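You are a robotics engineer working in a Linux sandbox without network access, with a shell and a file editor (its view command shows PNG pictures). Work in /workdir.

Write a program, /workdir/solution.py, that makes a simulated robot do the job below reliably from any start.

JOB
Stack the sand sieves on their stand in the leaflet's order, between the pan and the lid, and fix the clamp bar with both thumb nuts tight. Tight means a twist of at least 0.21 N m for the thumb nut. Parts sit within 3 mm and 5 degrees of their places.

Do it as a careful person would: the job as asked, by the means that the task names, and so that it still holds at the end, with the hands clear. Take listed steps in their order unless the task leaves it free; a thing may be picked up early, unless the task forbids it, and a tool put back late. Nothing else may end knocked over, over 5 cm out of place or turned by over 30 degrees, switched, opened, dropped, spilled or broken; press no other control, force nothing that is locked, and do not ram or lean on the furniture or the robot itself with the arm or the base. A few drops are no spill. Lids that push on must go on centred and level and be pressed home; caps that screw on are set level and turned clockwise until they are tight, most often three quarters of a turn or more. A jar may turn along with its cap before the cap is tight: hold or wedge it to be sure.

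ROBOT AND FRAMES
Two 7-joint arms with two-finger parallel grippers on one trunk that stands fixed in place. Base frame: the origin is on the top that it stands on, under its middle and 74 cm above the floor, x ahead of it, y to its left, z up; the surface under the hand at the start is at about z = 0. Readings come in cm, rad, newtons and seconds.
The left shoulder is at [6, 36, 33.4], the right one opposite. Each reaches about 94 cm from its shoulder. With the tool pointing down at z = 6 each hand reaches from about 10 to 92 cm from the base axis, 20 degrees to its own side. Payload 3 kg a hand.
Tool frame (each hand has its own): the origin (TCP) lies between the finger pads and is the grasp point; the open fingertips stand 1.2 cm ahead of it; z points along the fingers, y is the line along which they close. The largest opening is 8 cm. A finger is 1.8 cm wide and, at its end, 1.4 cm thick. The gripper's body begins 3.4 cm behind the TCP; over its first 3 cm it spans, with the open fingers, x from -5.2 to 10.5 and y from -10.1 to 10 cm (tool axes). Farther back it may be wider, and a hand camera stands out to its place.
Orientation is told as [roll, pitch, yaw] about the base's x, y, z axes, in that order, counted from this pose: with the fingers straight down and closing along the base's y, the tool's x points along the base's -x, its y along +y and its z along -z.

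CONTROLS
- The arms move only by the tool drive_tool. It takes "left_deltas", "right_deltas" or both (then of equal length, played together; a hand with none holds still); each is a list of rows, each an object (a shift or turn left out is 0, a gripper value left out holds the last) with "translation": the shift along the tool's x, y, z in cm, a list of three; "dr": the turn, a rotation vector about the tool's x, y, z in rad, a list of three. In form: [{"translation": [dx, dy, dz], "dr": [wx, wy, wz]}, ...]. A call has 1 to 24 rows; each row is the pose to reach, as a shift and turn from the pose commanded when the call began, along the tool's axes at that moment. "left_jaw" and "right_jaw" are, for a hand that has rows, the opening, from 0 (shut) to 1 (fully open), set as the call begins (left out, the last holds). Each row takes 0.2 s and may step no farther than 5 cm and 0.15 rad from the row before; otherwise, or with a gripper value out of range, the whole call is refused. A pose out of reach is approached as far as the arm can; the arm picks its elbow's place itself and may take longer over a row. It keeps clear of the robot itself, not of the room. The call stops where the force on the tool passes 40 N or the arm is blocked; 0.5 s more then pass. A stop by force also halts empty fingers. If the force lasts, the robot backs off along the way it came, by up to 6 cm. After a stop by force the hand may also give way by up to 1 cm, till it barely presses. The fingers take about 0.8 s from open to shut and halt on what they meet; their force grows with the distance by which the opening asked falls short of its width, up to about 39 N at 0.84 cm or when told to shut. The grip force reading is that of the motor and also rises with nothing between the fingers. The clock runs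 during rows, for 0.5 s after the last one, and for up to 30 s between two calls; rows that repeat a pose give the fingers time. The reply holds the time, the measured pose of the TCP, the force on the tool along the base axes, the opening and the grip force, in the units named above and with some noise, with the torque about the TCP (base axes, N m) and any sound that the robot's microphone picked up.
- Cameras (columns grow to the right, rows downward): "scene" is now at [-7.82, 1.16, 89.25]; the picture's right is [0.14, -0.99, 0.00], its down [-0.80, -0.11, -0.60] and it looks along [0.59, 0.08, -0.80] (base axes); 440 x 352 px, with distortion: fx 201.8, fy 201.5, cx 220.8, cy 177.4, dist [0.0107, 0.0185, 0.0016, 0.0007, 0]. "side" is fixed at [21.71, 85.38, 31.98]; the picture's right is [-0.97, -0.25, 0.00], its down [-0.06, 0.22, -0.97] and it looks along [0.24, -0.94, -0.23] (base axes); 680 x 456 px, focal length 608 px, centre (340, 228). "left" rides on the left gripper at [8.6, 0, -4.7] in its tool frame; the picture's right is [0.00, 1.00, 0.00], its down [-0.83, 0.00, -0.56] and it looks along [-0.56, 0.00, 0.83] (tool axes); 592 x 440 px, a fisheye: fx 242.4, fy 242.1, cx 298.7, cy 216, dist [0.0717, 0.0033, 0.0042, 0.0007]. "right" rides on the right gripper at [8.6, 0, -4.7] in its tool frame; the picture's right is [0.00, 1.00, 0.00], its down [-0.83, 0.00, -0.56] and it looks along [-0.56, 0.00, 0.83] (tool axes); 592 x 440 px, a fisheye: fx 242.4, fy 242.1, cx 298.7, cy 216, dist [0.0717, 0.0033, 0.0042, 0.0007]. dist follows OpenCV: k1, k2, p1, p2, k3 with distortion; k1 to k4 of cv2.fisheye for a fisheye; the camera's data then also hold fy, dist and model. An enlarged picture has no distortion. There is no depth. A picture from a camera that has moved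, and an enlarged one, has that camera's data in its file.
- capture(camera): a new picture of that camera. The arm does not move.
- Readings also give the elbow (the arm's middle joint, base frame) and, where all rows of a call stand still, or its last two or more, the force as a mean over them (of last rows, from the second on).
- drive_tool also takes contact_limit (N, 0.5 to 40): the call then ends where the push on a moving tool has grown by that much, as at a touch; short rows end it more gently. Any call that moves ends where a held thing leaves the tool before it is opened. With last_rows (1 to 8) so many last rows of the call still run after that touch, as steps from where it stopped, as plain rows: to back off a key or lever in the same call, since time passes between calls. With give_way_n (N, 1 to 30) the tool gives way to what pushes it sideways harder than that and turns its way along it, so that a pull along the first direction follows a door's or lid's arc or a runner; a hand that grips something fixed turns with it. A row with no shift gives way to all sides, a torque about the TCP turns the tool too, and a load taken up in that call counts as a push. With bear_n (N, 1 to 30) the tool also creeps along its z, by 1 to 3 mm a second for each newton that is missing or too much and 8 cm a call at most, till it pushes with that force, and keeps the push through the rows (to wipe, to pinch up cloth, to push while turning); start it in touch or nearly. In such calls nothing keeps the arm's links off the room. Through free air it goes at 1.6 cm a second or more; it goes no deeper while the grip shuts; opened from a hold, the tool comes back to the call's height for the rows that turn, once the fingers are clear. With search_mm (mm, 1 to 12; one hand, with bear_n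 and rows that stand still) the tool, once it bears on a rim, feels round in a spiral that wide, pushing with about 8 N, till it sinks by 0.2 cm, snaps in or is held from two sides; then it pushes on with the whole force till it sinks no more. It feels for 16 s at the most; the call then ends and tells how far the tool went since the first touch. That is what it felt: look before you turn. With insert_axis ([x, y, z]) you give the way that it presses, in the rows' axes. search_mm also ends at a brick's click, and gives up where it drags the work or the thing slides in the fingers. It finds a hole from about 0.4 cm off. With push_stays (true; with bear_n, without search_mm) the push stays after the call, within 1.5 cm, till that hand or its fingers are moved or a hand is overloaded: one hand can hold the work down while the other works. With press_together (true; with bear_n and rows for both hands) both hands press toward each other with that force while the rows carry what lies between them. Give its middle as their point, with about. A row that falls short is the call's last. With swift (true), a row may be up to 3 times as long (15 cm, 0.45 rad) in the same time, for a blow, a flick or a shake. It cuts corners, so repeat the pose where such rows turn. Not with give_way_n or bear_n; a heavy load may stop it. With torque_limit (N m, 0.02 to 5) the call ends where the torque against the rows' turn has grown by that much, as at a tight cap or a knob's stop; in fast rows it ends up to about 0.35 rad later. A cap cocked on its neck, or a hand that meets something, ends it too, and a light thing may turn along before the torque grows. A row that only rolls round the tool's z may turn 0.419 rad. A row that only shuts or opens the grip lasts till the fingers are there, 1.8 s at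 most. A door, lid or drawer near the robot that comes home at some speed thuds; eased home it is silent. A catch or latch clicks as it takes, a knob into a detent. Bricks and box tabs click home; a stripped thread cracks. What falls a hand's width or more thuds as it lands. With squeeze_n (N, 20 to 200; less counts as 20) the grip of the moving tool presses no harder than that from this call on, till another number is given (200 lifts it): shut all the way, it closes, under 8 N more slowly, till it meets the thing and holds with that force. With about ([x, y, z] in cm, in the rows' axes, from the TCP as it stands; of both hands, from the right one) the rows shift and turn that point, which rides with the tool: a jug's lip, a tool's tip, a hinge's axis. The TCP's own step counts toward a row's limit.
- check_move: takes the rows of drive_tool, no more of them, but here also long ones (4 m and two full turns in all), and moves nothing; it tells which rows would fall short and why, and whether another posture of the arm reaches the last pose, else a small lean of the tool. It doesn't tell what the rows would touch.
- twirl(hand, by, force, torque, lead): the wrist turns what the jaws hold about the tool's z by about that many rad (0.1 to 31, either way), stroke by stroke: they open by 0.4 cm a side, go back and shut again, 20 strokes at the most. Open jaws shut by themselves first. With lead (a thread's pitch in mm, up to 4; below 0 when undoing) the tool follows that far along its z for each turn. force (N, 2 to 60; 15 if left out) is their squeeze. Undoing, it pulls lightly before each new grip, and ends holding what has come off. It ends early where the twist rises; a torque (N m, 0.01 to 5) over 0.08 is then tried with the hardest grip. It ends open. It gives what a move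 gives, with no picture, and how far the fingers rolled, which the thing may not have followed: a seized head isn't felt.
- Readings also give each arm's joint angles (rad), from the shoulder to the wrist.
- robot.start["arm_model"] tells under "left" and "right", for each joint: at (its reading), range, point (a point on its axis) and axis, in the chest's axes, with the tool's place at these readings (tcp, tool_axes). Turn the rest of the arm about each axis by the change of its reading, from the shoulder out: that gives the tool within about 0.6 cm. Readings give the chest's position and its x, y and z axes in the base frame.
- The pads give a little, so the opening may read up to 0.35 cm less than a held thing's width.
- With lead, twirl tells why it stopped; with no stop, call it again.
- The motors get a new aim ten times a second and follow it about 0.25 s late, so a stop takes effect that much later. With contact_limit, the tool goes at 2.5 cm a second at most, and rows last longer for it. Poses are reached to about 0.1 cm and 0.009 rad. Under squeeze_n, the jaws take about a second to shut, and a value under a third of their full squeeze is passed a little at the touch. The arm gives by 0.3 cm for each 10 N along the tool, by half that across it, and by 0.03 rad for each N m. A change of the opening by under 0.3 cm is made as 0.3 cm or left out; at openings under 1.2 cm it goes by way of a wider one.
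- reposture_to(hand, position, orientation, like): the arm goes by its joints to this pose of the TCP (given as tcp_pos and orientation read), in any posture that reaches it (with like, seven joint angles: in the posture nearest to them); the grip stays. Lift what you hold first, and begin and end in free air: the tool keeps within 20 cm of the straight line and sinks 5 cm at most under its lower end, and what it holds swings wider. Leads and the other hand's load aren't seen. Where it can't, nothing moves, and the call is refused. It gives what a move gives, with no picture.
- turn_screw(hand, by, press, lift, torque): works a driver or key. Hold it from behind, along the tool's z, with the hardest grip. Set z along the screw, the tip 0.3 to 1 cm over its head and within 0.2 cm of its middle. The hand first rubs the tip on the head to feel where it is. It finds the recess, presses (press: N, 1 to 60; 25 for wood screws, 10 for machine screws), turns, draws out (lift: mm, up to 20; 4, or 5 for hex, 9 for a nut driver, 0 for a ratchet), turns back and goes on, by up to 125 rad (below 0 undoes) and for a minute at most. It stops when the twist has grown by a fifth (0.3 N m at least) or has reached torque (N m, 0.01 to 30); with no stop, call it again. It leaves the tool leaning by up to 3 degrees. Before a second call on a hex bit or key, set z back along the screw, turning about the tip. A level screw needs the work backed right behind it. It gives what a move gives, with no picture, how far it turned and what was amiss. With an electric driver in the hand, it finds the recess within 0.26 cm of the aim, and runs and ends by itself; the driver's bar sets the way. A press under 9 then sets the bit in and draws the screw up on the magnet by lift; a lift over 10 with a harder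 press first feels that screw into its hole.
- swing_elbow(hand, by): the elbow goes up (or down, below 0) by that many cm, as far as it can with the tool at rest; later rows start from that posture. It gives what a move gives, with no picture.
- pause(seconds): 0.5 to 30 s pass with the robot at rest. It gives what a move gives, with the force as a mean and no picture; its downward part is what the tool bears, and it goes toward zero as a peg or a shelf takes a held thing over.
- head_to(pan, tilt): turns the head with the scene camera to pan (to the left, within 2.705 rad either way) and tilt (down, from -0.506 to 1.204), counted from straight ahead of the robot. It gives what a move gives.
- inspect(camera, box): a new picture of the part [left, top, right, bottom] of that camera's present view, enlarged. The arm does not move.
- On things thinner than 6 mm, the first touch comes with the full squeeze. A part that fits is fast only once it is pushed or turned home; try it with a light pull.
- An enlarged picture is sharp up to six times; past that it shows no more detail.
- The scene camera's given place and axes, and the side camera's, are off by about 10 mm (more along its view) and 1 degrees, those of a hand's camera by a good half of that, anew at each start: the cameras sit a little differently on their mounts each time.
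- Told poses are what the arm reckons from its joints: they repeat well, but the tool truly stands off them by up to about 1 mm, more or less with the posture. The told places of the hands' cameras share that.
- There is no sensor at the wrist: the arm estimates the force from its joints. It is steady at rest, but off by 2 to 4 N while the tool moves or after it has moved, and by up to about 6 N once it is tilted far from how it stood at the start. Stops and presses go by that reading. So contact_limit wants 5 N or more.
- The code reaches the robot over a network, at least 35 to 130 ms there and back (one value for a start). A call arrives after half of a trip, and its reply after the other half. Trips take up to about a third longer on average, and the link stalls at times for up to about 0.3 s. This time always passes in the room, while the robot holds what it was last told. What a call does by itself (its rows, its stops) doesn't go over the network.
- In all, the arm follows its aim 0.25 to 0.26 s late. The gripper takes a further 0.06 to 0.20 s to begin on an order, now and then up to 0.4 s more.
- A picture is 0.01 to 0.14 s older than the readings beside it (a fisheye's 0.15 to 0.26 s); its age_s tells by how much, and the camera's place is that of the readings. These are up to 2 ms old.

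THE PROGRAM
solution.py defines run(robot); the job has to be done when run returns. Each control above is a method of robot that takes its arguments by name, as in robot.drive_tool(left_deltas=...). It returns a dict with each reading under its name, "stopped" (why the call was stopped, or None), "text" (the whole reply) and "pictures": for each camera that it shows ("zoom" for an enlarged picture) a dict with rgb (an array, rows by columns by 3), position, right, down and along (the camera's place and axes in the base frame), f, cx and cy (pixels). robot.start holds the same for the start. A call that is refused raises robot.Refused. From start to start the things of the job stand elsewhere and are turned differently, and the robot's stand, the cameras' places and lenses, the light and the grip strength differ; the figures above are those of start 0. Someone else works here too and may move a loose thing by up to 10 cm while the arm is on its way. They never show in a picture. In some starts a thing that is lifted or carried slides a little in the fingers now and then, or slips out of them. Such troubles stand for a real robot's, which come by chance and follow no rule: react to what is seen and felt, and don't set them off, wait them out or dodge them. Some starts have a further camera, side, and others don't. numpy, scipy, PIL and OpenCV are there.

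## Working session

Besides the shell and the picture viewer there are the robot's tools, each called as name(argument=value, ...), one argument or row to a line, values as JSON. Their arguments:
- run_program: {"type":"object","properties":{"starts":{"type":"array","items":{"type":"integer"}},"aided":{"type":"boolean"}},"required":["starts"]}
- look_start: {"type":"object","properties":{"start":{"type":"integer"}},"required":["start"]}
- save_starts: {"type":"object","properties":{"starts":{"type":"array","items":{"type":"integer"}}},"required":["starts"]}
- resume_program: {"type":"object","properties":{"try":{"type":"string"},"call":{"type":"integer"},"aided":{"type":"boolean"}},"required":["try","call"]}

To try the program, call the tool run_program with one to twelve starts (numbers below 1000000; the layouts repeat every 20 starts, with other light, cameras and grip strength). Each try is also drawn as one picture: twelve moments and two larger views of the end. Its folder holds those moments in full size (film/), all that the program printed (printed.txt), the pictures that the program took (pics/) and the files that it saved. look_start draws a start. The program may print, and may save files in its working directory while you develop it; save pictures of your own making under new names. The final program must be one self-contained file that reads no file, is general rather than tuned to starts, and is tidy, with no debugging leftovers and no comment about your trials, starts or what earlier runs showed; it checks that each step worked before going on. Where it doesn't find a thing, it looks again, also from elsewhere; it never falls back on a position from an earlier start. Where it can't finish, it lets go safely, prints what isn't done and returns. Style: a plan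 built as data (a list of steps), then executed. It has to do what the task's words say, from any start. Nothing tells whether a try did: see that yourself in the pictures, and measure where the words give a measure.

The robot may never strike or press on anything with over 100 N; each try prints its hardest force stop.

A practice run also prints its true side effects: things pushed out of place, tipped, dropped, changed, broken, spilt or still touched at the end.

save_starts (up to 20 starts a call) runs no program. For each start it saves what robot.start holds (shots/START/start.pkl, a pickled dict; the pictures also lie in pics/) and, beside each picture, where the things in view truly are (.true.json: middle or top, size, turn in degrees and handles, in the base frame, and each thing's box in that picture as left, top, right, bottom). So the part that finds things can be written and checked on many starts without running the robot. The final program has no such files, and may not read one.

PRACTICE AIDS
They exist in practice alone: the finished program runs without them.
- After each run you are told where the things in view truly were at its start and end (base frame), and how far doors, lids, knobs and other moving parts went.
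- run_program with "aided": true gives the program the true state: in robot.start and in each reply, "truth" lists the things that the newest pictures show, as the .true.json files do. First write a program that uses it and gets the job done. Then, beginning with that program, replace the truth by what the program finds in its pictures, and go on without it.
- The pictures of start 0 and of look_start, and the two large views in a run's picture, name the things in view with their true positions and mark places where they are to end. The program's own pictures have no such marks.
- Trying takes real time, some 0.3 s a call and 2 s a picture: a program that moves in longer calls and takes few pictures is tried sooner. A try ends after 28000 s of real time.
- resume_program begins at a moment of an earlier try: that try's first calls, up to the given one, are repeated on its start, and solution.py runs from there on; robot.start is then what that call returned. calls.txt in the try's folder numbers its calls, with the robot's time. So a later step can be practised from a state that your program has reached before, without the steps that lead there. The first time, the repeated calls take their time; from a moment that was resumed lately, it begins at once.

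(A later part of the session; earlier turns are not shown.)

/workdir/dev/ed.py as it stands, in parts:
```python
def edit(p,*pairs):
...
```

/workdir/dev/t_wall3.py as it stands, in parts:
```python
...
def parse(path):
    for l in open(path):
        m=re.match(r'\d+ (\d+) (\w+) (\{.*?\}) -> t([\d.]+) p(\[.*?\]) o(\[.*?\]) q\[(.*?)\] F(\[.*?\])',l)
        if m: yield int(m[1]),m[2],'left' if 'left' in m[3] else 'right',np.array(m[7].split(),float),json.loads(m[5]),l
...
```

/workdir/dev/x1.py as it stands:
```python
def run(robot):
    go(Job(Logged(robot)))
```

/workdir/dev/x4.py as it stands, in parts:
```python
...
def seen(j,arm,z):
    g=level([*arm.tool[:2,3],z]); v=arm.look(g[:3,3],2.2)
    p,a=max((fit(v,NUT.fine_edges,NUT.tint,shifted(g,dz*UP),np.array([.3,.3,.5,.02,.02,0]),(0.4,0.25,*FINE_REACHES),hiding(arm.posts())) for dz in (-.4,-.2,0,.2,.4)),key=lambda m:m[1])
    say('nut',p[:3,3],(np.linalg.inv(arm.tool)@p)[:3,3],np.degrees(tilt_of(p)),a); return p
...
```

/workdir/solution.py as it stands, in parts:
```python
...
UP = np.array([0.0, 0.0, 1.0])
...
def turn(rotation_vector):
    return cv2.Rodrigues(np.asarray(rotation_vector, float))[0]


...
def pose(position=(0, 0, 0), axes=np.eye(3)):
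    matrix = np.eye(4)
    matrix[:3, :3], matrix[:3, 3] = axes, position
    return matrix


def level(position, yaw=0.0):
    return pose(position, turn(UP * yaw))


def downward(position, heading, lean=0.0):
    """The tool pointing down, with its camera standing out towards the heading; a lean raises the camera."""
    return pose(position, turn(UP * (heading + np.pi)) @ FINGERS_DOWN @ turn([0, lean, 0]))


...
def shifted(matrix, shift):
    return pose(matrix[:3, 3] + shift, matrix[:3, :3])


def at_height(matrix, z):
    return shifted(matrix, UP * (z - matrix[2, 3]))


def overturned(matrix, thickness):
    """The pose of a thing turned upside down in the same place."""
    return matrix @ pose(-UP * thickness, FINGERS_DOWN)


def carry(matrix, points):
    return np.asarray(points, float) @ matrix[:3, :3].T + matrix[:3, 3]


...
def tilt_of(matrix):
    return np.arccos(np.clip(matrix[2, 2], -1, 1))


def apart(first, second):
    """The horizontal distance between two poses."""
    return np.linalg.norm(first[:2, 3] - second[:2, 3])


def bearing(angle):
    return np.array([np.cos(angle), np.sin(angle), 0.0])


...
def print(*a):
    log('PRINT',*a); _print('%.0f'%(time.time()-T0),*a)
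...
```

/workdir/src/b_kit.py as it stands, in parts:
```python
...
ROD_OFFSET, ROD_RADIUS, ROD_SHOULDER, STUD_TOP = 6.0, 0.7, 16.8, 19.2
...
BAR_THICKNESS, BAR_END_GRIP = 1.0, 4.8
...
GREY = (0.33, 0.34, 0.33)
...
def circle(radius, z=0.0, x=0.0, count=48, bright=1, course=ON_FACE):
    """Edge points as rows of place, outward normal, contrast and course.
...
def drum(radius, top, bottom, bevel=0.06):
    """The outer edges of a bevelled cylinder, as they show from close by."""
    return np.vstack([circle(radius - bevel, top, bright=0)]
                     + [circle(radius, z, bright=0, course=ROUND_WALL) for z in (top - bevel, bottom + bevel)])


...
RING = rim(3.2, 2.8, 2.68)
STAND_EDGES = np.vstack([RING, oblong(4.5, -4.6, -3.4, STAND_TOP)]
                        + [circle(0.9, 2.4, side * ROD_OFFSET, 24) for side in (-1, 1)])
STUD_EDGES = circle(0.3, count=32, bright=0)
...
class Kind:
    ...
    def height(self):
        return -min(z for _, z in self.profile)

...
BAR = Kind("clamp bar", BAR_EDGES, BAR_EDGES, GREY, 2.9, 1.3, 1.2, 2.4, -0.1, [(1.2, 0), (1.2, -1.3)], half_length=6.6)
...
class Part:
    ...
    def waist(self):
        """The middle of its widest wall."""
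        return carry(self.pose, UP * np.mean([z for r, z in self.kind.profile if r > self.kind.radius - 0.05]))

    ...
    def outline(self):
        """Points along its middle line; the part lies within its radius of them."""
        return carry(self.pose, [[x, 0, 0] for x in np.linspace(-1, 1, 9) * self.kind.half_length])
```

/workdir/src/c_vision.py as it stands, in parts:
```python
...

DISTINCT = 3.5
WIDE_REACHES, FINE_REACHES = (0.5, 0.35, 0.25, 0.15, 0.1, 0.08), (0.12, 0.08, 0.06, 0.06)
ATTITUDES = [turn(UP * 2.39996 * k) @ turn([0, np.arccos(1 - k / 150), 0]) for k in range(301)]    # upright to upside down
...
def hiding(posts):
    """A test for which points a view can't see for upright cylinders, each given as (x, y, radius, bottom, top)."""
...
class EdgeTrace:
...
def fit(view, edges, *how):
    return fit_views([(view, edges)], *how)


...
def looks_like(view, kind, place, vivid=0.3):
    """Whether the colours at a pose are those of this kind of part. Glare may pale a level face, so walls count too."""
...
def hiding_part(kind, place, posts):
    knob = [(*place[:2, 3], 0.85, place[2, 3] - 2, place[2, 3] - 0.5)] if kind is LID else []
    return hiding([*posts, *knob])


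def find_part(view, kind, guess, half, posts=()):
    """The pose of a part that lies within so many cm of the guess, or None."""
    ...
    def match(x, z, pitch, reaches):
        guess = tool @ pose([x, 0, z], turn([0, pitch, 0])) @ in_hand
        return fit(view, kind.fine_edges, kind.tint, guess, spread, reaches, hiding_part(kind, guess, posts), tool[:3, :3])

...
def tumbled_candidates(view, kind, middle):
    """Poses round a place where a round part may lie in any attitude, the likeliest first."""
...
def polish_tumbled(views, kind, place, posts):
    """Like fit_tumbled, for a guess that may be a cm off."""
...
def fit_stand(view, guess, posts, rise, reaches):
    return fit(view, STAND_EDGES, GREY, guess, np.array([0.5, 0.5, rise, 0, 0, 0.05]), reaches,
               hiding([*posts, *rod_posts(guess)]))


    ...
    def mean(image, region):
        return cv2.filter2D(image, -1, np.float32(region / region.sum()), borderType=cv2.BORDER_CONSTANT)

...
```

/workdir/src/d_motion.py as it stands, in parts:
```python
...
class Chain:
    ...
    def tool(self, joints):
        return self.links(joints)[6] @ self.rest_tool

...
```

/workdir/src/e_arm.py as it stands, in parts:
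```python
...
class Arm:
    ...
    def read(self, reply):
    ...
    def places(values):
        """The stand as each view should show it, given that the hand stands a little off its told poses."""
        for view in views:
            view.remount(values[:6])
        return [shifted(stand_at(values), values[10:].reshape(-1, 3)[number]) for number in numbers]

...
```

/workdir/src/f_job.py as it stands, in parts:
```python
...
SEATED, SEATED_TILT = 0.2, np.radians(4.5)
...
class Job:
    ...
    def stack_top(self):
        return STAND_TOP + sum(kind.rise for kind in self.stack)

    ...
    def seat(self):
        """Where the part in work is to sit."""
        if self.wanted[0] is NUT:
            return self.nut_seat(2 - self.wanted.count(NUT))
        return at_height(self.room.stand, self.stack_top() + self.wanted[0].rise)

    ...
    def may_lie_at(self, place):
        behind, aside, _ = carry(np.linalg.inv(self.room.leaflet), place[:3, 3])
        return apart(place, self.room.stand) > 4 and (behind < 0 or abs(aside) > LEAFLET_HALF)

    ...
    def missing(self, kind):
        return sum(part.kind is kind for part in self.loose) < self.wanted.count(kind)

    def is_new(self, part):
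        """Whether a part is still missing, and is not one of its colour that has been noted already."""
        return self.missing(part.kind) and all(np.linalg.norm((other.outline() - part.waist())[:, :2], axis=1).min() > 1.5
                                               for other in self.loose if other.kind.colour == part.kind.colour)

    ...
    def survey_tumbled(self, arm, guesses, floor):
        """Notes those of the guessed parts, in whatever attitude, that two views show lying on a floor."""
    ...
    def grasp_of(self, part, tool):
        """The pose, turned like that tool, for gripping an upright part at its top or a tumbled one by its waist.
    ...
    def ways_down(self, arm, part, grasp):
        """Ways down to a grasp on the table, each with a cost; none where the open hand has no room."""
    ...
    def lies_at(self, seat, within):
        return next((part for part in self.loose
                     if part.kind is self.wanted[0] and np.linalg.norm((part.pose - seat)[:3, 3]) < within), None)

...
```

```bash
cd /workdir && sed -n 381,740p src/f_job.py; cat src/g_plan.py
```

```text
        raise Trouble(f"no hand got over the {kind.name}")

    def grip(self, arm, part, grasp):
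        """Lowers the open fingers round a part and shuts them."""
        kind, above = part.kind, at_height(grasp, arm.aim[2, 3])
        arm.glide(above, None)
        arm.way_out.append(above)
        touched = arm.drive(grasp, contact_limit=10)
        lowest = arm.tool[2, 3] + 0.2 if touched else 0
        if lowest > grasp[2, 3] + 0.8:
            raise Trouble(f"the hand met something on its way down to the {kind.name}")
        if touched:
            arm.glide(at_height(grasp, lowest), None)
        if not self.look_closely(arm, part, 0.8) or apart(self.grasp_of(part, grasp), grasp) > 0.7:
            raise Trouble(f"the {kind.name} is not between the fingers")
        grasp = self.grasp_of(part, grasp)
        arm.glide(shifted(arm.aim, (at_height(grasp, max(grasp[2, 3], lowest)) - arm.tool)[:3, 3]))
        self.handled.add(kind)
        arm.set_jaws(0, 5)
        if not arm.grips(part):
            shut_to = arm.opening
            arm.set_jaws(part.width() + JAW_ROOM)
            raise Trouble(f"the fingers shut to {shut_to} cm on the {kind.name}")
        inside = np.linalg.inv(arm.tool) @ part.pose
        yaw = yaw_of(FINGERS_DOWN @ inside[:3, :3])
        yaw -= wrap(yaw, np.pi) if kind is BAR else 0
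        axes = turn([0, -swivel_of(inside), 0]) @ FINGERS_DOWN @ turn(UP * yaw)
        arm.held, part.in_hand = part, pose(inside[:3, 3] * [1, 0, 1], axes)

    def pick_up(self, kind):
        arm, part, grasp = self.reach_over(kind)
        self.grip(arm, part, grasp)
        self.loose.remove(part)
        if arm.holds_squarely() and all(home.kind is not kind for home in self.homes):
            self.homes.append(replace(part))
        self.back_out(arm)
        return arm

    def release(self, arm):
        part, arm.held = arm.held, None
        part.pose = arm.tool @ part.in_hand
        arm.set_jaws(part.width() + 1.2)
        return part

    def put_back(self, arm):
        """Sets the held part down where one like it has lain, as upright as the hand can lean."""
        self.back_out(arm)
        part, options = arm.held, []
        for home in [home for home in self.homes if (home.kind is BAR) == (part.kind is BAR)]:
            taken = any(np.linalg.norm((other.outline() - home.waist())[:, :2], axis=1).min()
                        < other.kind.radius + part.kind.radius for other in self.loose)
            for angle in () if taken else np.radians(np.arange(0, 360, 180 if part.kind is BAR else 20)):
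                tool = downward((0, 0, 0), yaw_of(home.pose) + angle, np.clip(swivel_of(part.in_hand), *LEANS))
                part.pose = tool @ part.in_hand
                tool = shifted(tool, [*(home.waist() - part.waist())[:2], home.lowest() - part.lowest()])
                for way, cost in self.ways_down(arm, part, tool):
                    joints, effort = self.plan_way(arm, way)
                    options.append((cost + effort + apart(tool, arm.tool) / 40, joints, way))
        joints, way = cheapest(options, f"there is no place to set the {part.kind.name} down")
        self.follow(arm, joints, way)
        arm.way_out.append(arm.aim)
        if not arm.drive(shifted(way[-1], UP), contact_limit=10):
            arm.drive(shifted(way[-1], -0.4 * UP), step=0.4, contact_limit=7)
        self.release(arm)
        self.back_out(arm)
        if tilt_of(part.pose) < 0.3:
            self.loose.append(Part(part.kind, level(part.pose[:3, 3], yaw_of(part.pose))))

    def hand_over(self, giver):
        """Turns an upside-down part over in the air and has the other hand take it from above."""
        taker, kind, options = self.other(giver), giver.held.kind, []
        for place, heading in product(MEETING_PLACES, np.radians(np.arange(0, 360, 45))):
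            offer = level(place, heading) @ np.linalg.inv(giver.held.in_hand)
            offering, cost = self.plan_way(giver, [offer])
            for side in (-1, 1) if np.isfinite(cost) else ():
                towards = side * offer[:3, 0 if kind is BAR else 1]
                part = Part(kind, level(place, np.arctan2(towards[1], towards[0])))
                grasp = self.grasp_of(part, downward(place, yaw_of(part.pose)))
                way, room = [shifted(grasp, 7 * UP), grasp], replace(self.room, other_arm=giver.chain.spheres(offering))
                taking, effort = plan_posture(taker.chain, room, taker.joints, way)
                options.append((cost + effort, offering, offer, taking, way[0], part))
        offering, offer, taking, above, part = cheapest(options, f"the hands can't meet to pass the {kind.name}")
        self.travel(giver, offering, offer)
        taker.set_jaws(kind.grip_width + JAW_ROOM, 1)
        self.swing_to(taker, taking, above)
        if not self.look_closely(taker, part):
            raise Trouble(f"the {kind.name} is not seen upright in the {giver.side} hand")
        twist = wrap(yaw_of(part.pose) - yaw_of(above), np.pi) * (kind is BAR)
        self.grip(taker, part, self.grasp_of(part, nudged(above, [0, 0, 0, 0, 0, twist])))
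        self.release(giver)
        self.back_out(taker)

    def fetch(self, kind):
        """Has a hand hold a part of this kind upright, and gives that arm. A tumbled part is righted first."""
        for _ in range(5):
            arm = self.busy_arm() if self.busy_arm().held else self.pick_up(kind)
            if abs(swivel_of(arm.held.in_hand)) > UPSIDE_DOWN:
                self.hand_over(arm)
            elif arm.holds_squarely() and np.isfinite(self.seating_cost(arm, self.seat(), kind)):
                return arm
            else:
                self.put_back(arm)
        raise Trouble(f"the {kind.name} does not come to lie upright")

    # ---- setting down on the stand

    def look_at_held(self, arm, view=None):
        """Measures how the part sits in the fingers."""
        part = arm.held
        part.pose = arm.tool @ part.in_hand
        view = view or arm.look(part.outline(), part.kind.radius + 0.8)
        place = find_held(view, part.kind, arm.tool, part.in_hand, arm.posts()) if arm.grips(part) else None
        if place is None:
            raise Trouble(f"the {part.kind.name} is not seen in the fingers")
        part.pose, part.in_hand = place, np.linalg.inv(arm.tool) @ place

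    def look_at_stand(self, arm):
        guess = self.room.stand
        view = arm.look(carry(guess, 2 * UP), 7.5)
        stack = [(*guess[:2, 3], PAN.radius + 0.1, 0, self.stack_top())] if self.stack else []
        stand, agreement = fit_stand(view, guess, stack, 0, WIDE_REACHES)
        say('  stand', '%.2f' % agreement, (stand - guess)[:2, 3])
        if agreement < 0.5:
            raise Trouble("the stand is not where it was")
        self.room.stand = stand

    def look_at_studs(self, arm, sides):
        """Measures the stand anew by these studs, from either side of the held part, which would hide them."""
        over, guesses = arm.aim, carry(self.room.stand, [[side * ROD_OFFSET, 0, STUD_TOP] for side in sides])
        sightings = [[] for _ in sides]
        for aside in (over @ pose([0, y, 0]) for y in (-6.5, 6.5)):
            if arm.can_drive(aside):
                arm.glide(aside, None)
                for guess, seen in zip(guesses, sightings):
                    view = arm.look(guess, 1.5)
                    stud = find_stud(view, guess)
                    seen += [] if stud is None else [(view.camera[:3, 3], stud)]
        arm.glide(over, None)
        if not all(sightings):
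            raise Trouble("a stud is not where it was")
        studs = np.array([crossing(seen, STUD_TOP) for seen in sightings])
        twist = angle_about(UP, guesses[1] - guesses[0], studs[1] - studs[0]) if len(sides) > 1 else 0
        self.room.stand = nudged(self.room.stand, [*(studs - guesses).mean(0)[:2], 0, 0, 0, twist])

    def hover(self, arm, seat, kind):
        """Brings the hand over a seat, with a sieve's labels facing as the leaflet shows them where it can."""
        options = []
        for way in self.ways_to_seat(seat, kind):
            joints, cost = self.plan_way(arm, way)
            if np.isfinite(cost):
                if kind is NUT:
                    cost += 3 * max(0, STARTING_ROLL + 0.3 - arm.chain.roll_room(joints))
                elif arm.held.label_seen:
                    cost += 2 * abs(wrap(yaw_of(way[-1] @ arm.held.in_hand) - yaw_of(seat), np.pi))
                options.append((cost, joints, way[0]))
        self.travel(arm, *cheapest(options, f"the {arm.side} hand can't get over the {kind.name}'s place"))

    def misfit(self, arm, seat):
        """The held part's offset from its seat."""
        return (arm.tool @ arm.held.in_hand - seat)[:3, 3]

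    def aligned(self, arm, seat, lift):
        """The aim that puts the held part level and so far over the seat, allowing for how the arm lags its aim."""
        place = arm.tool @ arm.held.in_hand
        twist = np.cross(place[:3, 2], UP)
        if arm.held.kind is BAR:
            twist += UP * wrap(yaw_of(seat) - yaw_of(place), np.pi)
        shift = seat[:3, 3] + UP * lift - turn(twist) @ (place - arm.tool)[:3, 3] - arm.tool[:3, 3]
        return nudged(arm.aim, np.r_[shift, twist])

    def take_back(self, arm, reason):
        name = arm.held.kind.name
        self.put_back(arm)
        raise Trouble(f"the {name} {reason}")

    def check_grip(self, arm, view=None):
        """Looks at the held part, and takes it back if the hand would have to lean too far to set it level."""
        self.look_at_held(arm, view)
        kind, swivel = arm.held.kind, abs(swivel_of(arm.held.in_hand))
        depth = max(STUD_TOP - self.seat()[2, 3], 2.5)
        if swivel > (0.04 if kind is NUT else max(0.4 / depth, 0.035)):
            self.take_back(arm, f"swivelled in the fingers by {np.degrees(swivel):.0f} degrees")

    def bring(self):
        """Has a hand hold the part in work level over its seat."""
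        kind = self.wanted[0]
        arm = self.fetch(kind)
        self.hover(arm, self.seat(), kind)
        if kind is BAR or kind is NUT:
            self.look_at_studs(arm, self.stud_sides if kind is BAR else [self.stud_sides[-self.wanted.count(NUT)]])
        else:
            self.look_at_stand(arm)
        self.check_grip(arm)
        arm.glide(self.aligned(arm, self.seat(), self.misfit(arm, self.seat())[2]), None)
        arm.way_out.append(arm.aim)
        return arm

    def sight_seat(self, arm):
        """Lowers the held part, and measures it and the rim that is to take it in one view."""
        seat, part = self.seat(), arm.held
        arm.glide(self.aligned(arm, seat, 4))
        view = arm.look([seat[:3, 3] + 4 * UP, seat[:3, 3] - part.kind.rise * UP], 3.8)
        self.check_grip(arm, view)
        top = part.pose[2, 3]
        hidden = hiding([*arm.posts(), *rod_posts(self.room.stand), (*part.pose[:2, 3], 2.85, top - 2.8, top)])
        below, place = self.stack[-1] if self.stack else None, at_height(seat, self.stack_top() if self.stack else 0)
        for edges, reaches in ((below.edges if below else RING, WIDE_REACHES), (below.fine_edges if below else RING, FINE_REACHES)):
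            place, agreement = fit(view, edges, below.tint if below else GREY, place, np.array([0.3, 0.3, 0.02, 0, 0, 0]),
                                   reaches, hidden)
        offset = (place - seat)[:3, 3] * [1, 1, 0]
        say('  sight', part.in_hand[:3, 3], '%.1f' % np.degrees(swivel_of(part.in_hand)), offset[:2], '%.2f' % agreement)
        distance = np.linalg.norm(offset)
        return shifted(seat, offset * (1 - PLAY / distance)) if agreement > 0.35 and PLAY < distance < 0.6 else seat

    def lower_onto(self, arm, seat, lift):
        """Lines the held part up so far over the seat and lowers it, feeling for the way in if it is caught."""
        for more in (0.9, 0.5, 0.2, 0):
            arm.glide(self.aligned(arm, seat, lift + more))
        say('  homed', self.misfit(arm, seat))
        arm.drive(shifted(arm.aim, -UP * (self.misfit(arm, seat)[2] + 0.4)), step=0.2, contact_limit=7)
        say('  touch', self.misfit(arm, seat), arm.force)
        if self.misfit(arm, seat)[2] > SEATED:
            self.look_at_held(arm)
        if self.misfit(arm, seat)[2] > SEATED:
            arm.press(9, search_mm=4)
            say('  search', self.misfit(arm, seat), arm.force)
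        if not arm.grips(arm.held):
            raise Trouble(f"the {arm.held.kind.name} left the fingers")
        if self.misfit(arm, seat)[2] > SEATED:
            self.take_back(arm, "did not go down onto its seat")

    def let_go(self, arm):
        """Opens the fingers, lifts them off the part and notes where it lies."""
        part = self.release(arm)
        arm.glide(shifted(arm.aim, UP * min(5, arm.way_out[-1][2, 3] - arm.aim[2, 3])))
        if not self.look_closely(arm, part, 1.0):
            raise Trouble(f"the {part.kind.name} is not seen where it was set down")
        self.loose.append(part)

    def lies_at(self, seat, within):
        return next((part for part in self.loose
                     if part.kind is self.wanted[0] and np.linalg.norm((part.pose - seat)[:3, 3]) < within), None)

    def stack_next(self):
        """Sets the next part on the stack, unless it sits there already."""
        def seated():
            part = self.lies_at(self.seat(), 1)
            if part: say('  after', part.kind.name, (part.pose - self.seat())[:3, 3], '%.1f' % np.degrees(tilt_of(part.pose)))
            return part and np.abs((part.pose - self.seat())[:3, 3]).max() < 0.3 and tilt_of(part.pose) < SEATED_TILT and part

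        kind = self.wanted[0]
        if not seated():
            arm = self.bring()
            if kind is BAR:
                self.lower_onto(arm, self.seat(), 2.7)
            else:
                self.lower_onto(arm, self.sight_seat(arm), 0.85)
            if np.linalg.norm(self.misfit(arm, self.seat())[:2]) > 0.15:
                arm.drive(self.aligned(arm, self.seat(), self.misfit(arm, self.seat())[2]), step=0.1, contact_limit=8)
            self.let_go(arm)
        part = seated()
        if not part:
            raise Trouble(f"the {kind.name} does not sit square on the stand")
        self.loose.remove(part)
        self.stack.append(self.wanted.pop(0))

    # ---- the thumb nuts

    def start_nut(self):
        """Sets a nut on the next stud and turns it onto the thread."""
        arm = self.bring()
        self.lower_onto(arm, at_height(self.seat(), STUD_TOP + NUT.rise - LEAD_IN), LEAD_IN + 0.3)
        nut, arm.held = arm.held, None
        try:
            arm.press(6, STARTING_ROLL, about=[nut.in_hand[0, 3], 0, 0])
        finally:
            nut.pose = arm.tool @ nut.in_hand
            arm.set_jaws(NUT.grip_width + 1.3)
        return nut

    def centre_on_nut(self, arm, seat, guess):
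        """Puts the open fingers round the nut on a stud and gives its pose."""
        nut = Part(NUT, guess)
        if not self.look_closely(arm, nut, 1.2) or apart(nut.pose, seat) > 1.5:
            raise Trouble("no nut is seen on the stud")
        say('  nut', (nut.pose - seat)[:3, 3], (np.linalg.inv(arm.tool) @ nut.pose)[:3, 3], '%.1f' % np.degrees(tilt_of(nut.pose)))
        upright = downward(nut.pose[:3, 3], yaw_of(arm.aim))
        if arm.tool[2, 3] > nut.pose[2, 3] + 1:
            arm.glide(at_height(upright, arm.aim[2, 3]))
            arm.way_out.append(arm.aim)
            arm.glide(upright)
            return self.centre_on_nut(arm, seat, nut.pose)
        for _ in range(3):
            if np.linalg.norm((nut.pose - arm.tool)[:3, 3]) > 0.05:
                arm.glide(nudged(arm.aim, np.r_[(nut.pose - arm.tool)[:3, 3], np.cross(arm.tool[:3, 2], -UP)]))
        arm.way_out = [at_height(arm.aim, HOVER)]
        return nut.pose

    def tighten(self, number, nut=None):
        """Turns the nut on a stud until it lies on the bar and takes the torque."""
        seat, arm = self.nut_seat(number), self.busy_arm()
        if apart(arm.tool, seat) > 1.5 or not arm.way_out:
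            arm = min(self.arms, key=lambda arm: self.seating_cost(arm, seat, NUT))
            self.hover(arm, seat, NUT)
            arm.set_jaws(NUT.grip_width + 1.3, 1)
        guess, tight, torques = nut.pose if nut else seat, False, list(TORQUES)
        for _ in range(9):
            high = (self.centre_on_nut(arm, seat, guess) - seat)[2, 3]
            if tight and high < SEATED:
                return self.back_out(arm)
            tight = arm.twirl(2 * np.pi * max(high, 0) / THREAD_PITCH + 4, torques[0])
            say('  twirl', tight, '%.2f' % high, torques[0])
            guess = level(arm.tool[:3, 3])
            if high < SEATED and len(torques) > 1:
                torques.pop(0)
        raise Trouble("the nut does not come tight on the bar")

    def screw_on_next(self):
        nut = self.lies_at(self.seat(), 1.5)
        if nut:
            self.loose.remove(nut)
        self.tighten(2 - self.wanted.count(NUT), nut or self.start_nut())
        self.wanted.pop(0)

    # ---- troubles

    def recover(self):
        """Frees the hands after a trouble and looks anew at the stand, and on it for the part in work."""
        for arm in self.arms:
            arm.wait(1.0)
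            if not arm.parked:
                arm.chain.shunned.append(arm.joints)
            if arm.held and not arm.grips(arm.held):
                arm.held = None
            self.back_out(arm)
        if self.room.stand is not None:
            self.loose.clear()
            self.search_stand()
            if self.wanted and not self.busy_arm().held:
                part = Part(self.wanted[0], shifted(self.seat(), 0.3 * UP))
                if self.look_closely(self.busy_arm(), part, 2.0):
                    self.loose.append(part)
                elif part.kind in self.handled - {BAR, NUT}:
                    floor = self.seat()[2, 3] - part.kind.height()
                    self.survey_tumbled(self.busy_arm(), [replace(part, pose=shifted(part.pose, UP))], floor)

    def give_up(self):
        for arm in self.arms:
            with suppress(Trouble, self.robot.Refused):
                if arm.held:
                    self.put_back(arm)
        with suppress(Trouble, self.robot.Refused):
            self.clear_hands()


# ---------------------------------------------------------------- the plan

ATTEMPTS = 7


@dataclass
class Step:
    goal: str
    action: object
    arguments: tuple = ()


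PLAN = [
    Step("get the hands out of the way", Job.clear_hands),
    Step("read the leaflet", Job.study_leaflet),
    Step("find the stand", Job.search_stand),
    Step("calibrate the left hand's camera", Job.calibrate_camera, ("left",)),
    Step("calibrate the right hand's camera", Job.calibrate_camera, ("right",)),
    Step("set the pan on the stand", Job.stack_next),
    *[Step(f"stack the leaflet's sieve no. {number + 1}", Job.stack_next) for number in range(len(SIEVES))],
    Step("put on the lid", Job.stack_next),
    Step("lay the clamp bar over the studs", Job.stack_next),
    Step("screw on the first thumb nut", Job.screw_on_next),
    Step("see where the stand is now", Job.search_stand),
    Step("screw on the second thumb nut", Job.screw_on_next),
    Step("make sure that the first thumb nut is still tight", Job.tighten, (0,)),
    Step("take the hands clear", Job.clear_hands),
]


def carry_out(job, step):
    """Does a step, with a fresh look after each trouble; tells whether it worked."""
    for attempt in range(ATTEMPTS):
        try:
            if attempt:
                job.recover()
            step.action(job, *step.arguments)
            return True
        except (Trouble, job.robot.Refused) as trouble:
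            print(f"Trouble in '{step.goal}': {trouble}")
    return False


def run(robot):
    job = Job(robot)
    for done, step in enumerate(PLAN):
        if not carry_out(job, step):
            job.give_up()
            print("Not done: " + "; ".join(step.goal for step in PLAN[done:]))
            return
    print("The sieves are stacked and clamped.")
```

```bash
cd /workdir && cp -r src dev/src_b7 && grep -n "say(" src/*.py | cut -c1-110; echo; awk 'length>120 {print FILENAME":"FNR": "length}' src/*.py; python3 -m pyflakes --version; cat dev/ed.py; cat dev/logger.py; cat dev/x1.py
```

```text
src/c_vision.py:242:    say('  find', kind.name, '%.2f' % max([a for _, a in fits] + [0]))
src/c_vision.py:259:    say('  held', kind.name, '%.2f' % agreement)
src/c_vision.py:352:    say('  tumbled', kind.name, len(views), '%.2f' % share, place[:3, 3], '%.0f' % np.degr
src/e_arm.py:164:    say('  cal', values[:3], np.degrees(values[3:6]), stand_at(values)[:3, 3], np.abs(values[
src/f_job.py:203:            say('  refit', kind.name, '%.2f' % share, part.pose[:3, 3], '%.0f' % np.degrees(t
src/f_job.py:502:        say('  stand', '%.2f' % agreement, (stand - guess)[:2, 3])
src/f_job.py:591:        say('  sight', part.in_hand[:3, 3], '%.1f' % np.degrees(swivel_of(part.in_hand)), off
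src/f_job.py:599:        say('  homed', self.misfit(arm, seat))
src/f_job.py:601:        say('  touch', self.misfit(arm, seat), arm.force)
src/f_job.py:606:            say('  search', self.misfit(arm, seat), arm.force)
src/f_job.py:628:            if part: say('  after', part.kind.name, (part.pose - self.seat())[:3, 3], '%.1f' 
src/f_job.py:666:        say('  nut', (nut.pose - seat)[:3, 3], (np.linalg.inv(arm.tool) @ nut.pose)[:3, 3], '
src/f_job.py:692:            say('  twirl', tight, '%.2f' % high, torques[0])

src/b_kit.py:94: 121
src/c_vision.py:5: 123
src/c_vision.py:106: 126
src/c_vision.py:252: 123
src/c_vision.py:266: 121
src/c_vision.py:316: 123
src/c_vision.py:327: 124
src/c_vision.py:350: 129
src/c_vision.py:376: 127
src/c_vision.py:378: 128
src/d_motion.py:87: 122
src/d_motion.py:167: 130
src/e_arm.py:30: 121
src/e_arm.py:163: 124
src/e_arm.py:164: 132
src/f_job.py:7: 121
src/f_job.py:8: 122
src/f_job.py:162: 127
src/f_job.py:170: 128
src/f_job.py:206: 121
src/f_job.py:224: 122
src/f_job.py:230: 123
src/f_job.py:242: 127
src/f_job.py:270: 121
src/f_job.py:271: 129
src/f_job.py:304: 128
src/f_job.py:333: 123
src/f_job.py:587: 132
src/f_job.py:588: 122
src/f_job.py:591: 121
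src/f_job.py:628: 126
src/f_job.py:629: 126
src/f_job.py:666: 131
def edit(p,*pairs):
    s=open(p).read()
    for a,b in pairs:
        if isinstance(a,tuple):
            i=s.index(a[0]); k=s.index(a[1],i); s=s[:i]+b+s[k:]; continue
        assert s.count(a)==1,(p,a,s.count(a))
        s=s.replace(a,b)
    open(p,'w').write(s)
import time, pickle, json
np.set_printoptions(precision=2,suppress=True,linewidth=220)
T0=time.time()
LOG=open('log.txt','w')
_print=print
def log(*a): _print('%.0f'%(time.time()-T0),*a,file=LOG,flush=True)
def say(*a): print('%.0f'%(time.time()-T0),*a); log('SAY',*a)
class Logged:
    def __init__(s,r): s.r=r; s.start=r.start; s.Refused=r.Refused; s.n=0; s.last=None
    def __getattr__(s,name):
        f=getattr(s.r,name)
        def call(**k):
            s.n+=1
            short={a:(np.round(v[-1].get('translation',[0]),2).tolist(),np.round(v[-1].get('dr',[0]),3).tolist(),len(v)) if a.endswith('deltas') else np.round(v,2).tolist() if isinstance(v,(list,float)) else v for a,v in k.items()}
            try: rep=f(**k)
            except s.Refused as e:
                s.n-=1; log(s.n,name,short,'REFUSED',e); raise
            side=k.get('hand') or ('left' if 'left_deltas' in k else 'right' if 'right_deltas' in k else None)
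            odd=[l for l in rep['text'].split('\n') if not l.startswith(('left_','right_','chest','head','time','left joints','right joints'))]
            s.last=rep
            if 'truth' in rep: s.truth=rep['truth']
            extra=''
            if side and side+'_tcp_pos' in rep: extra='t%.1f p%s o%s q%s F%s T%s w%s g%s'%(rep['time'],rep[side+'_tcp_pos'],rep[side+'_orientation'],np.array(rep[side+'_joint angles']),rep[side+'_force'],rep[side+'_ft_torque'],rep[side+'_opening'],rep[side+'_grip_force'])
            log(s.n,name,short,'->',extra,odd if name not in('inspect','capture') else '')
            return rep
        return call
def truth_of(j,name):
    t=getattr(j.robot,'truth',None) or j.robot.start.get('truth') or []
    t=t['things'] if isinstance(t,dict) else t
    return [(x['centre'],x['yaw'],x.get('tilt')) for x in t if name in x['name']]
def snap(j,tag):
    d=dict(room=(j.room.floor,j.room.stand,j.room.leaflet),wanted=[k.name for k in j.wanted],sides=j.stud_sides,homes=[(p.kind.name,p.pose) for p in j.homes],handled=[k.name for k in j.handled],
           loose=[(p.kind.name,p.pose,p.label_seen) for p in j.loose],stack=[k.name for k in j.stack],
           arms=[(a.mount,a.aim,a.parked,a.way_out,a.held and (a.held.kind.name,a.held.pose,a.held.label_seen,a.held.in_hand)) for a in j.arms],
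           start={k:v for k,v in j.robot.start.items() if k!='truth'},call=j.robot.n)
    d['start']['pictures']={k:dict(v,rgb=np.zeros_like(v['rgb'])) for k,v in d['start']['pictures'].items() if k in('left','right')}
    import gzip; pickle.dump(d,gzip.open(f'snap_{tag}.pkl.gz','wb')); log('SNAP',tag,'call',j.robot.n)
def restore(robot,path,call=None):
    import gzip; d=pickle.load(gzip.open(path)); now=robot.start; r=Logged(robot); r.start=d['start']; r.n=(call or d["call"])+1; j=Job(r)
    K={k.name:k for k in j.wanted}
    j.room.floor,j.room.stand,j.room.leaflet=d['room']; j.wanted=[K[n] for n in d['wanted']]; j.stud_sides=d['sides']; j.homes=[Part(K[n],p) for n,p in d.get('homes',[])]; j.handled={K[n] for n in d.get('handled',[])}
    j.loose=[Part(K[n],*a) for n,*a in d['loose']]; j.stack=[K[n] for n in d['stack']]
    rep=robot.pause(seconds=0.5)
    for a,(m,aim,pk,wo,h) in zip(j.arms,d['arms']):
        a.read(rep); a.mount,a.aim,a.parked,a.way_out=m,aim,pk,wo; a.held=h and Part(K[h[0]],h[1],h[2],False,h[3])
    return j
def print(*a):
    log('PRINT',*a); _print('%.0f'%(time.time()-T0),*a)
def say(*a): log('SAY',*a)
def go(j,first=0,last=99):
    for n,step in list(enumerate(PLAN))[first:last]:
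        log('STEP',n,step.goal)
        if not carry_out(j,step):
            j.give_up(); print('Not done from',n,step.goal); return
        snap(j,str(n+1))
    print('done', j.robot.n)
def run(robot):
    go(Job(Logged(robot)))
python3.13: No module named pyflakes
```

```bash
cd /workdir && sed -i '/^\s*say(/d; /if part: say(/d' src/*.py && grep -n "say" src/*.py; awk 'length>120 {print FILENAME":"FNR": "$0}' src/*.py
```

```text
src/b_kit.py:94:            np.vstack([drum(1.44, 0, -1.03, 0.05), circle(0.43, bright=-1)]), (0.7, 0.3, -0.7), 2.5, 1.6, 1.45, 2.85, 0.0,
src/c_vision.py:5: ATTITUDES = [turn(UP * 2.39996 * k) @ turn([0, np.arccos(1 - k / 150), 0]) for k in range(301)]    # upright to upside down
src/c_vision.py:106:         found = expected & (peak > 0.8 + 0.015 * np.abs(profile).mean(1)) & peaks.any(1) & (np.abs(offsets[best]) <= span + 1)
src/c_vision.py:251:         return fit(view, kind.fine_edges, kind.tint, guess, spread, reaches, hiding_part(kind, guess, posts), tool[:3, :3])
src/c_vision.py:264:     rows = [circle(radius, z, count=int(2 * np.pi * radius / spacing), bright=0) for radius, z in kind.profile if radius]
src/c_vision.py:314:             matches.append((scores.max() * sum(int(looks_like(view, kind, place, vivid)) for vivid in (0.15, 0.6)), place))
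src/c_vision.py:325:     share = np.mean([fit(*sight, kind.tint, place, np.repeat([0.1, 0.01], 3), (0.08, 0.06), hidden)[1] for sight in sights])
src/c_vision.py:348:         place, share, _ = max((polish_tumbled(views, kind, guess, posts) for guess in (place, overturned(place, kind.height()))),
src/c_vision.py:373:         ring = fit(view, RING, GREY, ring, np.array([0.5, 0.5, 0.01 if stack else 1, 0, 0, 0]), WIDE_REACHES, hiding(stack))[0]
src/c_vision.py:375:         fits += [fit_stand(view, guess @ level((0, 0, 0), half_turn), stack, 0.5, WIDE_REACHES[1:]) for half_turn in (0, np.pi)]
src/d_motion.py:87:         cosine = (lower @ lower + upper @ upper - np.sum(inward ** 2, 1)) / np.sqrt(4 * (lower @ lower) * (upper @ upper))
src/d_motion.py:167:     awkward += sum(0.7 * np.exp(-np.sum((posture - shunned) ** 2, 1)) for shunned in chain.shunned for posture in (first, joints))
src/e_arm.py:30:         return {f"{self.side}_deltas": [{"translation": (shift * k / count).tolist(), "dr": (twist * k / count).tolist()}
src/e_arm.py:163:     shares = [trace.agreement(place) for trace, place, edges in zip(traces, places(values), models) if edges is STAND_EDGES]
src/f_job.py:7: PASSING_ANGLES = np.radians([-28.5, 28.5, 151.5, 208.5])    # off the line of the rods, at which a hand fits between them
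src/f_job.py:8: CALIBRATION_VIEWS = [(-100, 0, 0, 24), (-10, 12, 0, 30), (0, -2, 12, 27), (10, 0, 0, 33), (90, 0, 0, 24), (180, 0, 0, 24)]
src/f_job.py:162:                 seen.append((view, STUD_EDGES + [side * ROD_OFFSET, 0, STUD_TOP, 0, 0, 0, 0, 0], shifted(stand, stud - guess)))
src/f_job.py:170:         places = [downward(middle + turn(UP * inward) @ [nearer, -aside * arm.sign, z], inward + np.radians(heading) * arm.sign)
src/f_job.py:205:         place = find_part(view, kind, overturned(part.pose, BAR_THICKNESS) if part.tumbled else part.pose, margin, posts)
src/f_job.py:223:         return self.missing(part.kind) and all(np.linalg.norm((other.outline() - part.waist())[:, :2], axis=1).min() > 1.5
src/f_job.py:229:         layers = [(kind, kind.lying_top) for kind in dict.fromkeys(self.wanted) if kind is BAR or kind not in self.handled]
src/f_job.py:241:             return min(apart(camera, first.camera), 12) + min(apart(camera, self.room.stand), 15) - apart(place, part.pose) / 4
src/f_job.py:269:                     parts = [Part(kind, guess) for guess in tumbled_candidates(whole, kind, carry(arm.tool, [-3, 0, 0]))]
src/f_job.py:270:                     self.survey_tumbled(arm, [part for part in parts if self.may_lie_at(part.pose) and self.is_new(part)][:6], 0)
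src/f_job.py:303:         posts = [(point, other.kind.radius, point[2]) for other in self.loose if other is not part for point in other.outline()]
src/f_job.py:332:         grasps = [(self.grasp_of(part, downward(part.pose[:3, 3] - behind * bearing(heading), heading, lean)), cost + more)
src/f_job.py:585:         for edges, reaches in ((below.edges if below else RING, WIDE_REACHES), (below.fine_edges if below else RING, FINE_REACHES)):
src/f_job.py:586:             place, agreement = fit(view, edges, below.tint if below else GREY, place, np.array([0.3, 0.3, 0.02, 0, 0, 0]),
src/f_job.py:622:             return part and np.abs((part.pose - self.seat())[:3, 3]).max() < 0.3 and tilt_of(part.pose) < SEATED_TILT and part
```

```bash
cd /workdir && cat > dev/tidy1.py <<'EOF'
import sys; sys.path.insert(0,'dev')
from ed import edit
edit('src/b_kit.py',
('''           np.vstack([drum(1.44, 0, -1.03, 0.05), circle(0.43, bright=-1)]), (0.7, 0.3, -0.7), 2.5, 1.6, 1.45, 2.85, 0.0,
''','''           np.vstack([drum(1.44, 0, -1.03, 0.05), circle(0.43, bright=-1)]),
           (0.7, 0.3, -0.7), 2.5, 1.6, 1.45, 2.85, 0.0,
'''),
('''        return carry(self.pose, [[x, 0, 0] for x in np.linspace(-1, 1, 9) * self.kind.half_length])
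''','''        return carry(self.pose, [[x, 0, 0] for x in np.linspace(-1, 1, 9) * self.kind.half_length])

    def distance_to(self, point):
        """The horizontal distance from its middle line to a point."""
        return np.linalg.norm((self.outline() - point)[:, :2], axis=1).min()
'''))
edit('src/c_vision.py',
('''ATTITUDES = [turn(UP * 2.39996 * k) @ turn([0, np.arccos(1 - k / 150), 0]) for k in range(301)]    # upright to upside down
''','''GOLDEN_ANGLE = 2.39996
# evenly spread, from upright to upside down
ATTITUDES = [turn(UP * GOLDEN_ANGLE * k) @ turn([0, np.arccos(1 - k / 150), 0]) for k in range(301)]
'''),
('''DISTINCT = 3.5
''','''DISTINCT = 3.5                  # how many times stronger than the grain round it an edge has to be
'''),
('''        found = expected & (peak > 0.8 + 0.015 * np.abs(profile).mean(1)) & peaks.any(1) & (np.abs(offsets[best]) <= span + 1)
''','''        strong = peak > 0.8 + 0.015 * np.abs(profile).mean(1)
        found = expected & strong & peaks.any(1) & (np.abs(offsets[best]) <= span + 1)
'''),
('''        return fit(view, kind.fine_edges, kind.tint, guess, spread, reaches, hiding_part(kind, guess, posts), tool[:3, :3])
''','''        hidden = hiding_part(kind, guess, posts)
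        return fit(view, kind.fine_edges, kind.tint, guess, spread, reaches, hidden, tool[:3, :3])
'''),
('''    rows = [circle(radius, z, count=int(2 * np.pi * radius / spacing), bright=0) for radius, z in kind.profile if radius]
''','''    rows = [circle(radius, z, count=int(2 * np.pi * radius / spacing), bright=0)
            for radius, z in kind.profile if radius]
'''),
('''            matches.append((scores.max() * sum(int(looks_like(view, kind, place, vivid)) for vivid in (0.15, 0.6)), place))
''','''            likeness = sum(int(looks_like(view, kind, place, vivid)) for vivid in (0.15, 0.6))
            matches.append((scores.max() * likeness, place))
'''),
('''    share = np.mean([fit(*sight, kind.tint, place, np.repeat([0.1, 0.01], 3), (0.08, 0.06), hidden)[1] for sight in sights])
''','''    share = np.mean([fit(*sight, kind.tint, place, np.repeat([0.1, 0.01], 3), (0.08, 0.06), hidden)[1]
                     for sight in sights])
'''),
('''        place, share, _ = max((polish_tumbled(views, kind, guess, posts) for guess in (place, overturned(place, kind.height()))),
                              key=lambda match: match[2])
''','''        fits = [polish_tumbled(views, kind, way_up, posts) for way_up in (place, overturned(place, kind.height()))]
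        place, share, _ = max(fits, key=lambda match: match[2])
'''),
('''        ring = fit(view, RING, GREY, ring, np.array([0.5, 0.5, 0.01 if stack else 1, 0, 0, 0]), WIDE_REACHES, hiding(stack))[0]
''','''        spread = np.array([0.5, 0.5, 0.01 if stack else 1, 0, 0, 0])
        ring = fit(view, RING, GREY, ring, spread, WIDE_REACHES, hiding(stack))[0]
'''),
('''        fits += [fit_stand(view, guess @ level((0, 0, 0), half_turn), stack, 0.5, WIDE_REACHES[1:]) for half_turn in (0, np.pi)]
''','''        fits += [fit_stand(view, guess @ level((0, 0, 0), yaw), stack, 0.5, WIDE_REACHES[1:]) for yaw in (0, np.pi)]
'''))
edit('src/d_motion.py',
('''        cosine = (lower @ lower + upper @ upper - np.sum(inward ** 2, 1)) / np.sqrt(4 * (lower @ lower) * (upper @ upper))
''','''        squares = lower @ lower, upper @ upper
        cosine = (sum(squares) - np.sum(inward ** 2, 1)) / np.sqrt(4 * np.prod(squares))
'''),
('''    awkward += sum(0.7 * np.exp(-np.sum((posture - shunned) ** 2, 1)) for shunned in chain.shunned for posture in (first, joints))
''','''    awkward += sum(0.7 * np.exp(-np.sum((posture - shunned) ** 2, 1))
                   for shunned in chain.shunned for posture in (first, joints))
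'''))
edit('src/e_arm.py',
('''        return {f"{self.side}_deltas": [{"translation": (shift * k / count).tolist(), "dr": (twist * k / count).tolist()}
                                        for k in range(1, count + 1)]}
''','''        rows = [{"translation": (shift * k / count).tolist(), "dr": (twist * k / count).tolist()}
                for k in range(1, count + 1)]
        return {f"{self.side}_deltas": rows}
'''),
('''    shares = [trace.agreement(place) for trace, place, edges in zip(traces, places(values), models) if edges is STAND_EDGES]
''','''    shares = [trace.agreement(place) for trace, place, edges in zip(traces, places(values), models)
              if edges is STAND_EDGES]
'''))
edit('src/f_job.py',
('''PASSING_ANGLES = np.radians([-28.5, 28.5, 151.5, 208.5])    # off the line of the rods, at which a hand fits between them
CALIBRATION_VIEWS = [(-100, 0, 0, 24), (-10, 12, 0, 30), (0, -2, 12, 27), (10, 0, 0, 33), (90, 0, 0, 24), (180, 0, 0, 24)]
LOOKOUTS = [(37, 28, 180), (36, 22, 0), (38, 4, 180), (40, 45, 180), (46, 30, 90)]
''','''PASSING_ANGLES = np.radians([-28.5, 28.5, 151.5, 208.5])    # off the rods' line, at which a hand fits between them
CALIBRATION_VIEWS = [(-100, 0, 0, 24), (-10, 12, 0, 30), (0, -2, 12, 27),    # heading, nearer, aside and height
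                     (10, 0, 0, 33), (90, 0, 0, 24), (180, 0, 0, 24)]
LOOKOUTS = [(37, 28, 180), (36, 22, 0), (38, 4, 180), (40, 45, 180), (46, 30, 90)]    # ahead, aside and heading
'''),
('''                seen.append((view, STUD_EDGES + [side * ROD_OFFSET, 0, STUD_TOP, 0, 0, 0, 0, 0], shifted(stand, stud - guess)))
''','''                edges = STUD_EDGES + [side * ROD_OFFSET, 0, STUD_TOP, 0, 0, 0, 0, 0]
                seen.append((view, edges, shifted(stand, stud - guess)))
'''),
('''        places = [downward(middle + turn(UP * inward) @ [nearer, -aside * arm.sign, z], inward + np.radians(heading) * arm.sign)
''','''        places = [downward(middle + turn(UP * inward) @ [nearer, -aside * arm.sign, z],
                           inward + np.radians(heading) * arm.sign)
'''),
('''        place = find_part(view, kind, overturned(part.pose, BAR_THICKNESS) if part.tumbled else part.pose, margin, posts)
''','''        guess = overturned(part.pose, BAR_THICKNESS) if part.tumbled else part.pose
        place = find_part(view, kind, guess, margin, posts)
'''),
('''        return self.missing(part.kind) and all(np.linalg.norm((other.outline() - part.waist())[:, :2], axis=1).min() > 1.5
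''','''        return self.missing(part.kind) and all(other.distance_to(part.waist()) > 1.5
'''),
('''        layers = [(kind, kind.lying_top) for kind in dict.fromkeys(self.wanted) if kind is BAR or kind not in self.handled]
''','''        layers = [(kind, kind.lying_top) for kind in dict.fromkeys(self.wanted) if kind not in self.handled - {BAR}]
'''),
('''            return min(apart(camera, first.camera), 12) + min(apart(camera, self.room.stand), 15) - apart(place, part.pose) / 4
''','''            return (min(apart(camera, first.camera), 12) + min(apart(camera, self.room.stand), 15)
                    - apart(place, part.pose) / 4)
'''),
('''                    parts = [Part(kind, guess) for guess in tumbled_candidates(whole, kind, carry(arm.tool, [-3, 0, 0]))]
                    self.survey_tumbled(arm, [part for part in parts if self.may_lie_at(part.pose) and self.is_new(part)][:6], 0)
''','''                    guesses = tumbled_candidates(whole, kind, carry(arm.tool, [-3, 0, 0]))
                    parts = [Part(kind, guess) for guess in guesses if self.may_lie_at(guess)]
                    self.survey_tumbled(arm, [part for part in parts if self.is_new(part)][:6], 0)
'''),
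('''        posts = [(point, other.kind.radius, point[2]) for other in self.loose if other is not part for point in other.outline()]
''','''        posts = [(point, other.kind.radius, point[2])
                 for other in self.loose if other is not part for point in other.outline()]
'''),
('''        grasps = [(self.grasp_of(part, downward(part.pose[:3, 3] - behind * bearing(heading), heading, lean)), cost + more)
                  for (heading, lean, cost), (behind, more) in product(angles, spots)]
        return [(way, cost + more) for grasp, cost in grasps for way, more in self.ways_down(arm, part, grasp)]
''','''        tools = [(downward(part.pose[:3, 3] - behind * bearing(heading), heading, lean), cost + more)
                 for (heading, lean, cost), (behind, more) in product(angles, spots)]
        return [(way, cost + more) for tool, cost in tools
                for way, more in self.ways_down(arm, part, self.grasp_of(part, tool))]
'''),
('''            taken = any(np.linalg.norm((other.outline() - home.waist())[:, :2], axis=1).min()
                        < other.kind.radius + part.kind.radius for other in self.loose)
''','''            taken = any(other.distance_to(home.waist()) < other.kind.radius + part.kind.radius for other in self.loose)
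'''),
('''        below, place = self.stack[-1] if self.stack else None, at_height(seat, self.stack_top() if self.stack else 0)
        for edges, reaches in ((below.edges if below else RING, WIDE_REACHES), (below.fine_edges if below else RING, FINE_REACHES)):
            place, agreement = fit(view, edges, below.tint if below else GREY, place, np.array([0.3, 0.3, 0.02, 0, 0, 0]),
                                   reaches, hidden)
''','''        edges, fine_edges, tint, place = RING, RING, GREY, at_height(seat, 0)
        if self.stack:
            below = self.stack[-1]
            edges, fine_edges, tint, place = below.edges, below.fine_edges, below.tint, at_height(seat, self.stack_top())
        spread = np.array([0.3, 0.3, 0.02, 0, 0, 0])
        place = fit(view, edges, tint, place, spread, WIDE_REACHES, hidden)[0]
        place, agreement = fit(view, fine_edges, tint, place, spread, FINE_REACHES, hidden)
'''),
('''    def stack_next(self):
        """Sets the next part on the stack, unless it sits there already."""
        def seated():
            part = self.lies_at(self.seat(), 1)
            return part and np.abs((part.pose - self.seat())[:3, 3]).max() < 0.3 and tilt_of(part.pose) < SEATED_TILT and part

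        kind = self.wanted[0]
        if not seated():
''','''    def seated_part(self):
        """The part in work, if it has been seen sitting square on its seat."""
        part = self.lies_at(self.seat(), 1)
        square = part and np.abs((part.pose - self.seat())[:3, 3]).max() < 0.3 and tilt_of(part.pose) < SEATED_TILT
        return part if square else None

    def stack_next(self):
        """Sets the next part on the stack, unless it sits there already."""
        kind = self.wanted[0]
        if not self.seated_part():
'''),
('''        part = seated()
''','''        part = self.seated_part()
'''))
EOF
python3 dev/tidy1.py && awk 'length>120 {print FILENAME":"FNR": "$0}' src/*.py; dev/build.sh; python3 - <<'EOF'
import ast,re
src=open('/workdir/solution.py').read()
t=ast.parse(src)
names=[]
for n in ast.walk(t):
    if isinstance(n,(ast.FunctionDef,ast.ClassDef)): names.append(n.name)
for n in t.body:
    if isinstance(n,ast.Assign):
        for x in ast.walk(n.targets[0]):
            if isinstance(x,ast.Name): names.append(x.id)
for n in set(names):
    if len(re.findall(r'\b'+n+r'\b',src))<2: print('unused',n)
# unused locals / undefined names
import builtins
glob=set(names)|{a.asname or a.name for n in t.body if isinstance(n,(ast.Import,ast.ImportFrom)) for a in n.names}|set(dir(builtins))
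for f in ast.walk(t):
    if isinstance(f,ast.FunctionDef):
        st={x.id for x in ast.walk(f) if isinstance(x,ast.Name) and isinstance(x.ctx,ast.Store)}|{a.arg for x in ast.walk(f) if isinstance(x,ast.arguments) for a in x.args+([x.vararg] if x.vararg else [])+([x.kwarg] if x.kwarg else [])}
        ld={x.id for x in ast.walk(f) if isinstance(x,ast.Name) and isinstance(x.ctx,ast.Load)}
        un=st-ld-{'_','self'}
        if un: print(f.name,'unused',un)
        ud=ld-st-glob
        if ud: print(f.name,'free',ud)
# attributes stored but never read
sa={x.attr for x in ast.walk(t) if isinstance(x,ast.Attribute) and isinstance(x.ctx,ast.Store)}
la={x.attr for x in ast.walk(t) if isinstance(x,ast.Attribute) and isinstance(x.ctx,ast.Load)}
print('attrs',sa-la)
EOF
```

```text
src/f_job.py:594:             edges, fine_edges, tint, place = below.edges, below.fine_edges, below.tint, at_height(seat, self.stack_top())
1862 solution.py
unused ROD_SHOULDER
unused run
carry_out free {'trouble'}
moved free {'axes', 'guess'}
misses free {'traces'}
colours free {'view', 'place'}
match free {'spread', 'view', 'in_hand', 'kind'}
contrast free {'view'}
judge free {'room', 'goal', 'wanted', 'start', 'shares', 'chain'}
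like free {'sightings'}
stand_at free {'first'}
places free {'numbers', 'views'}
traces_at free {'models', 'views'}
misses free {'traces'}
reading free {'reply', 'self'}
merit free {'part', 'self', 'first'}
attrs {'force'}
```

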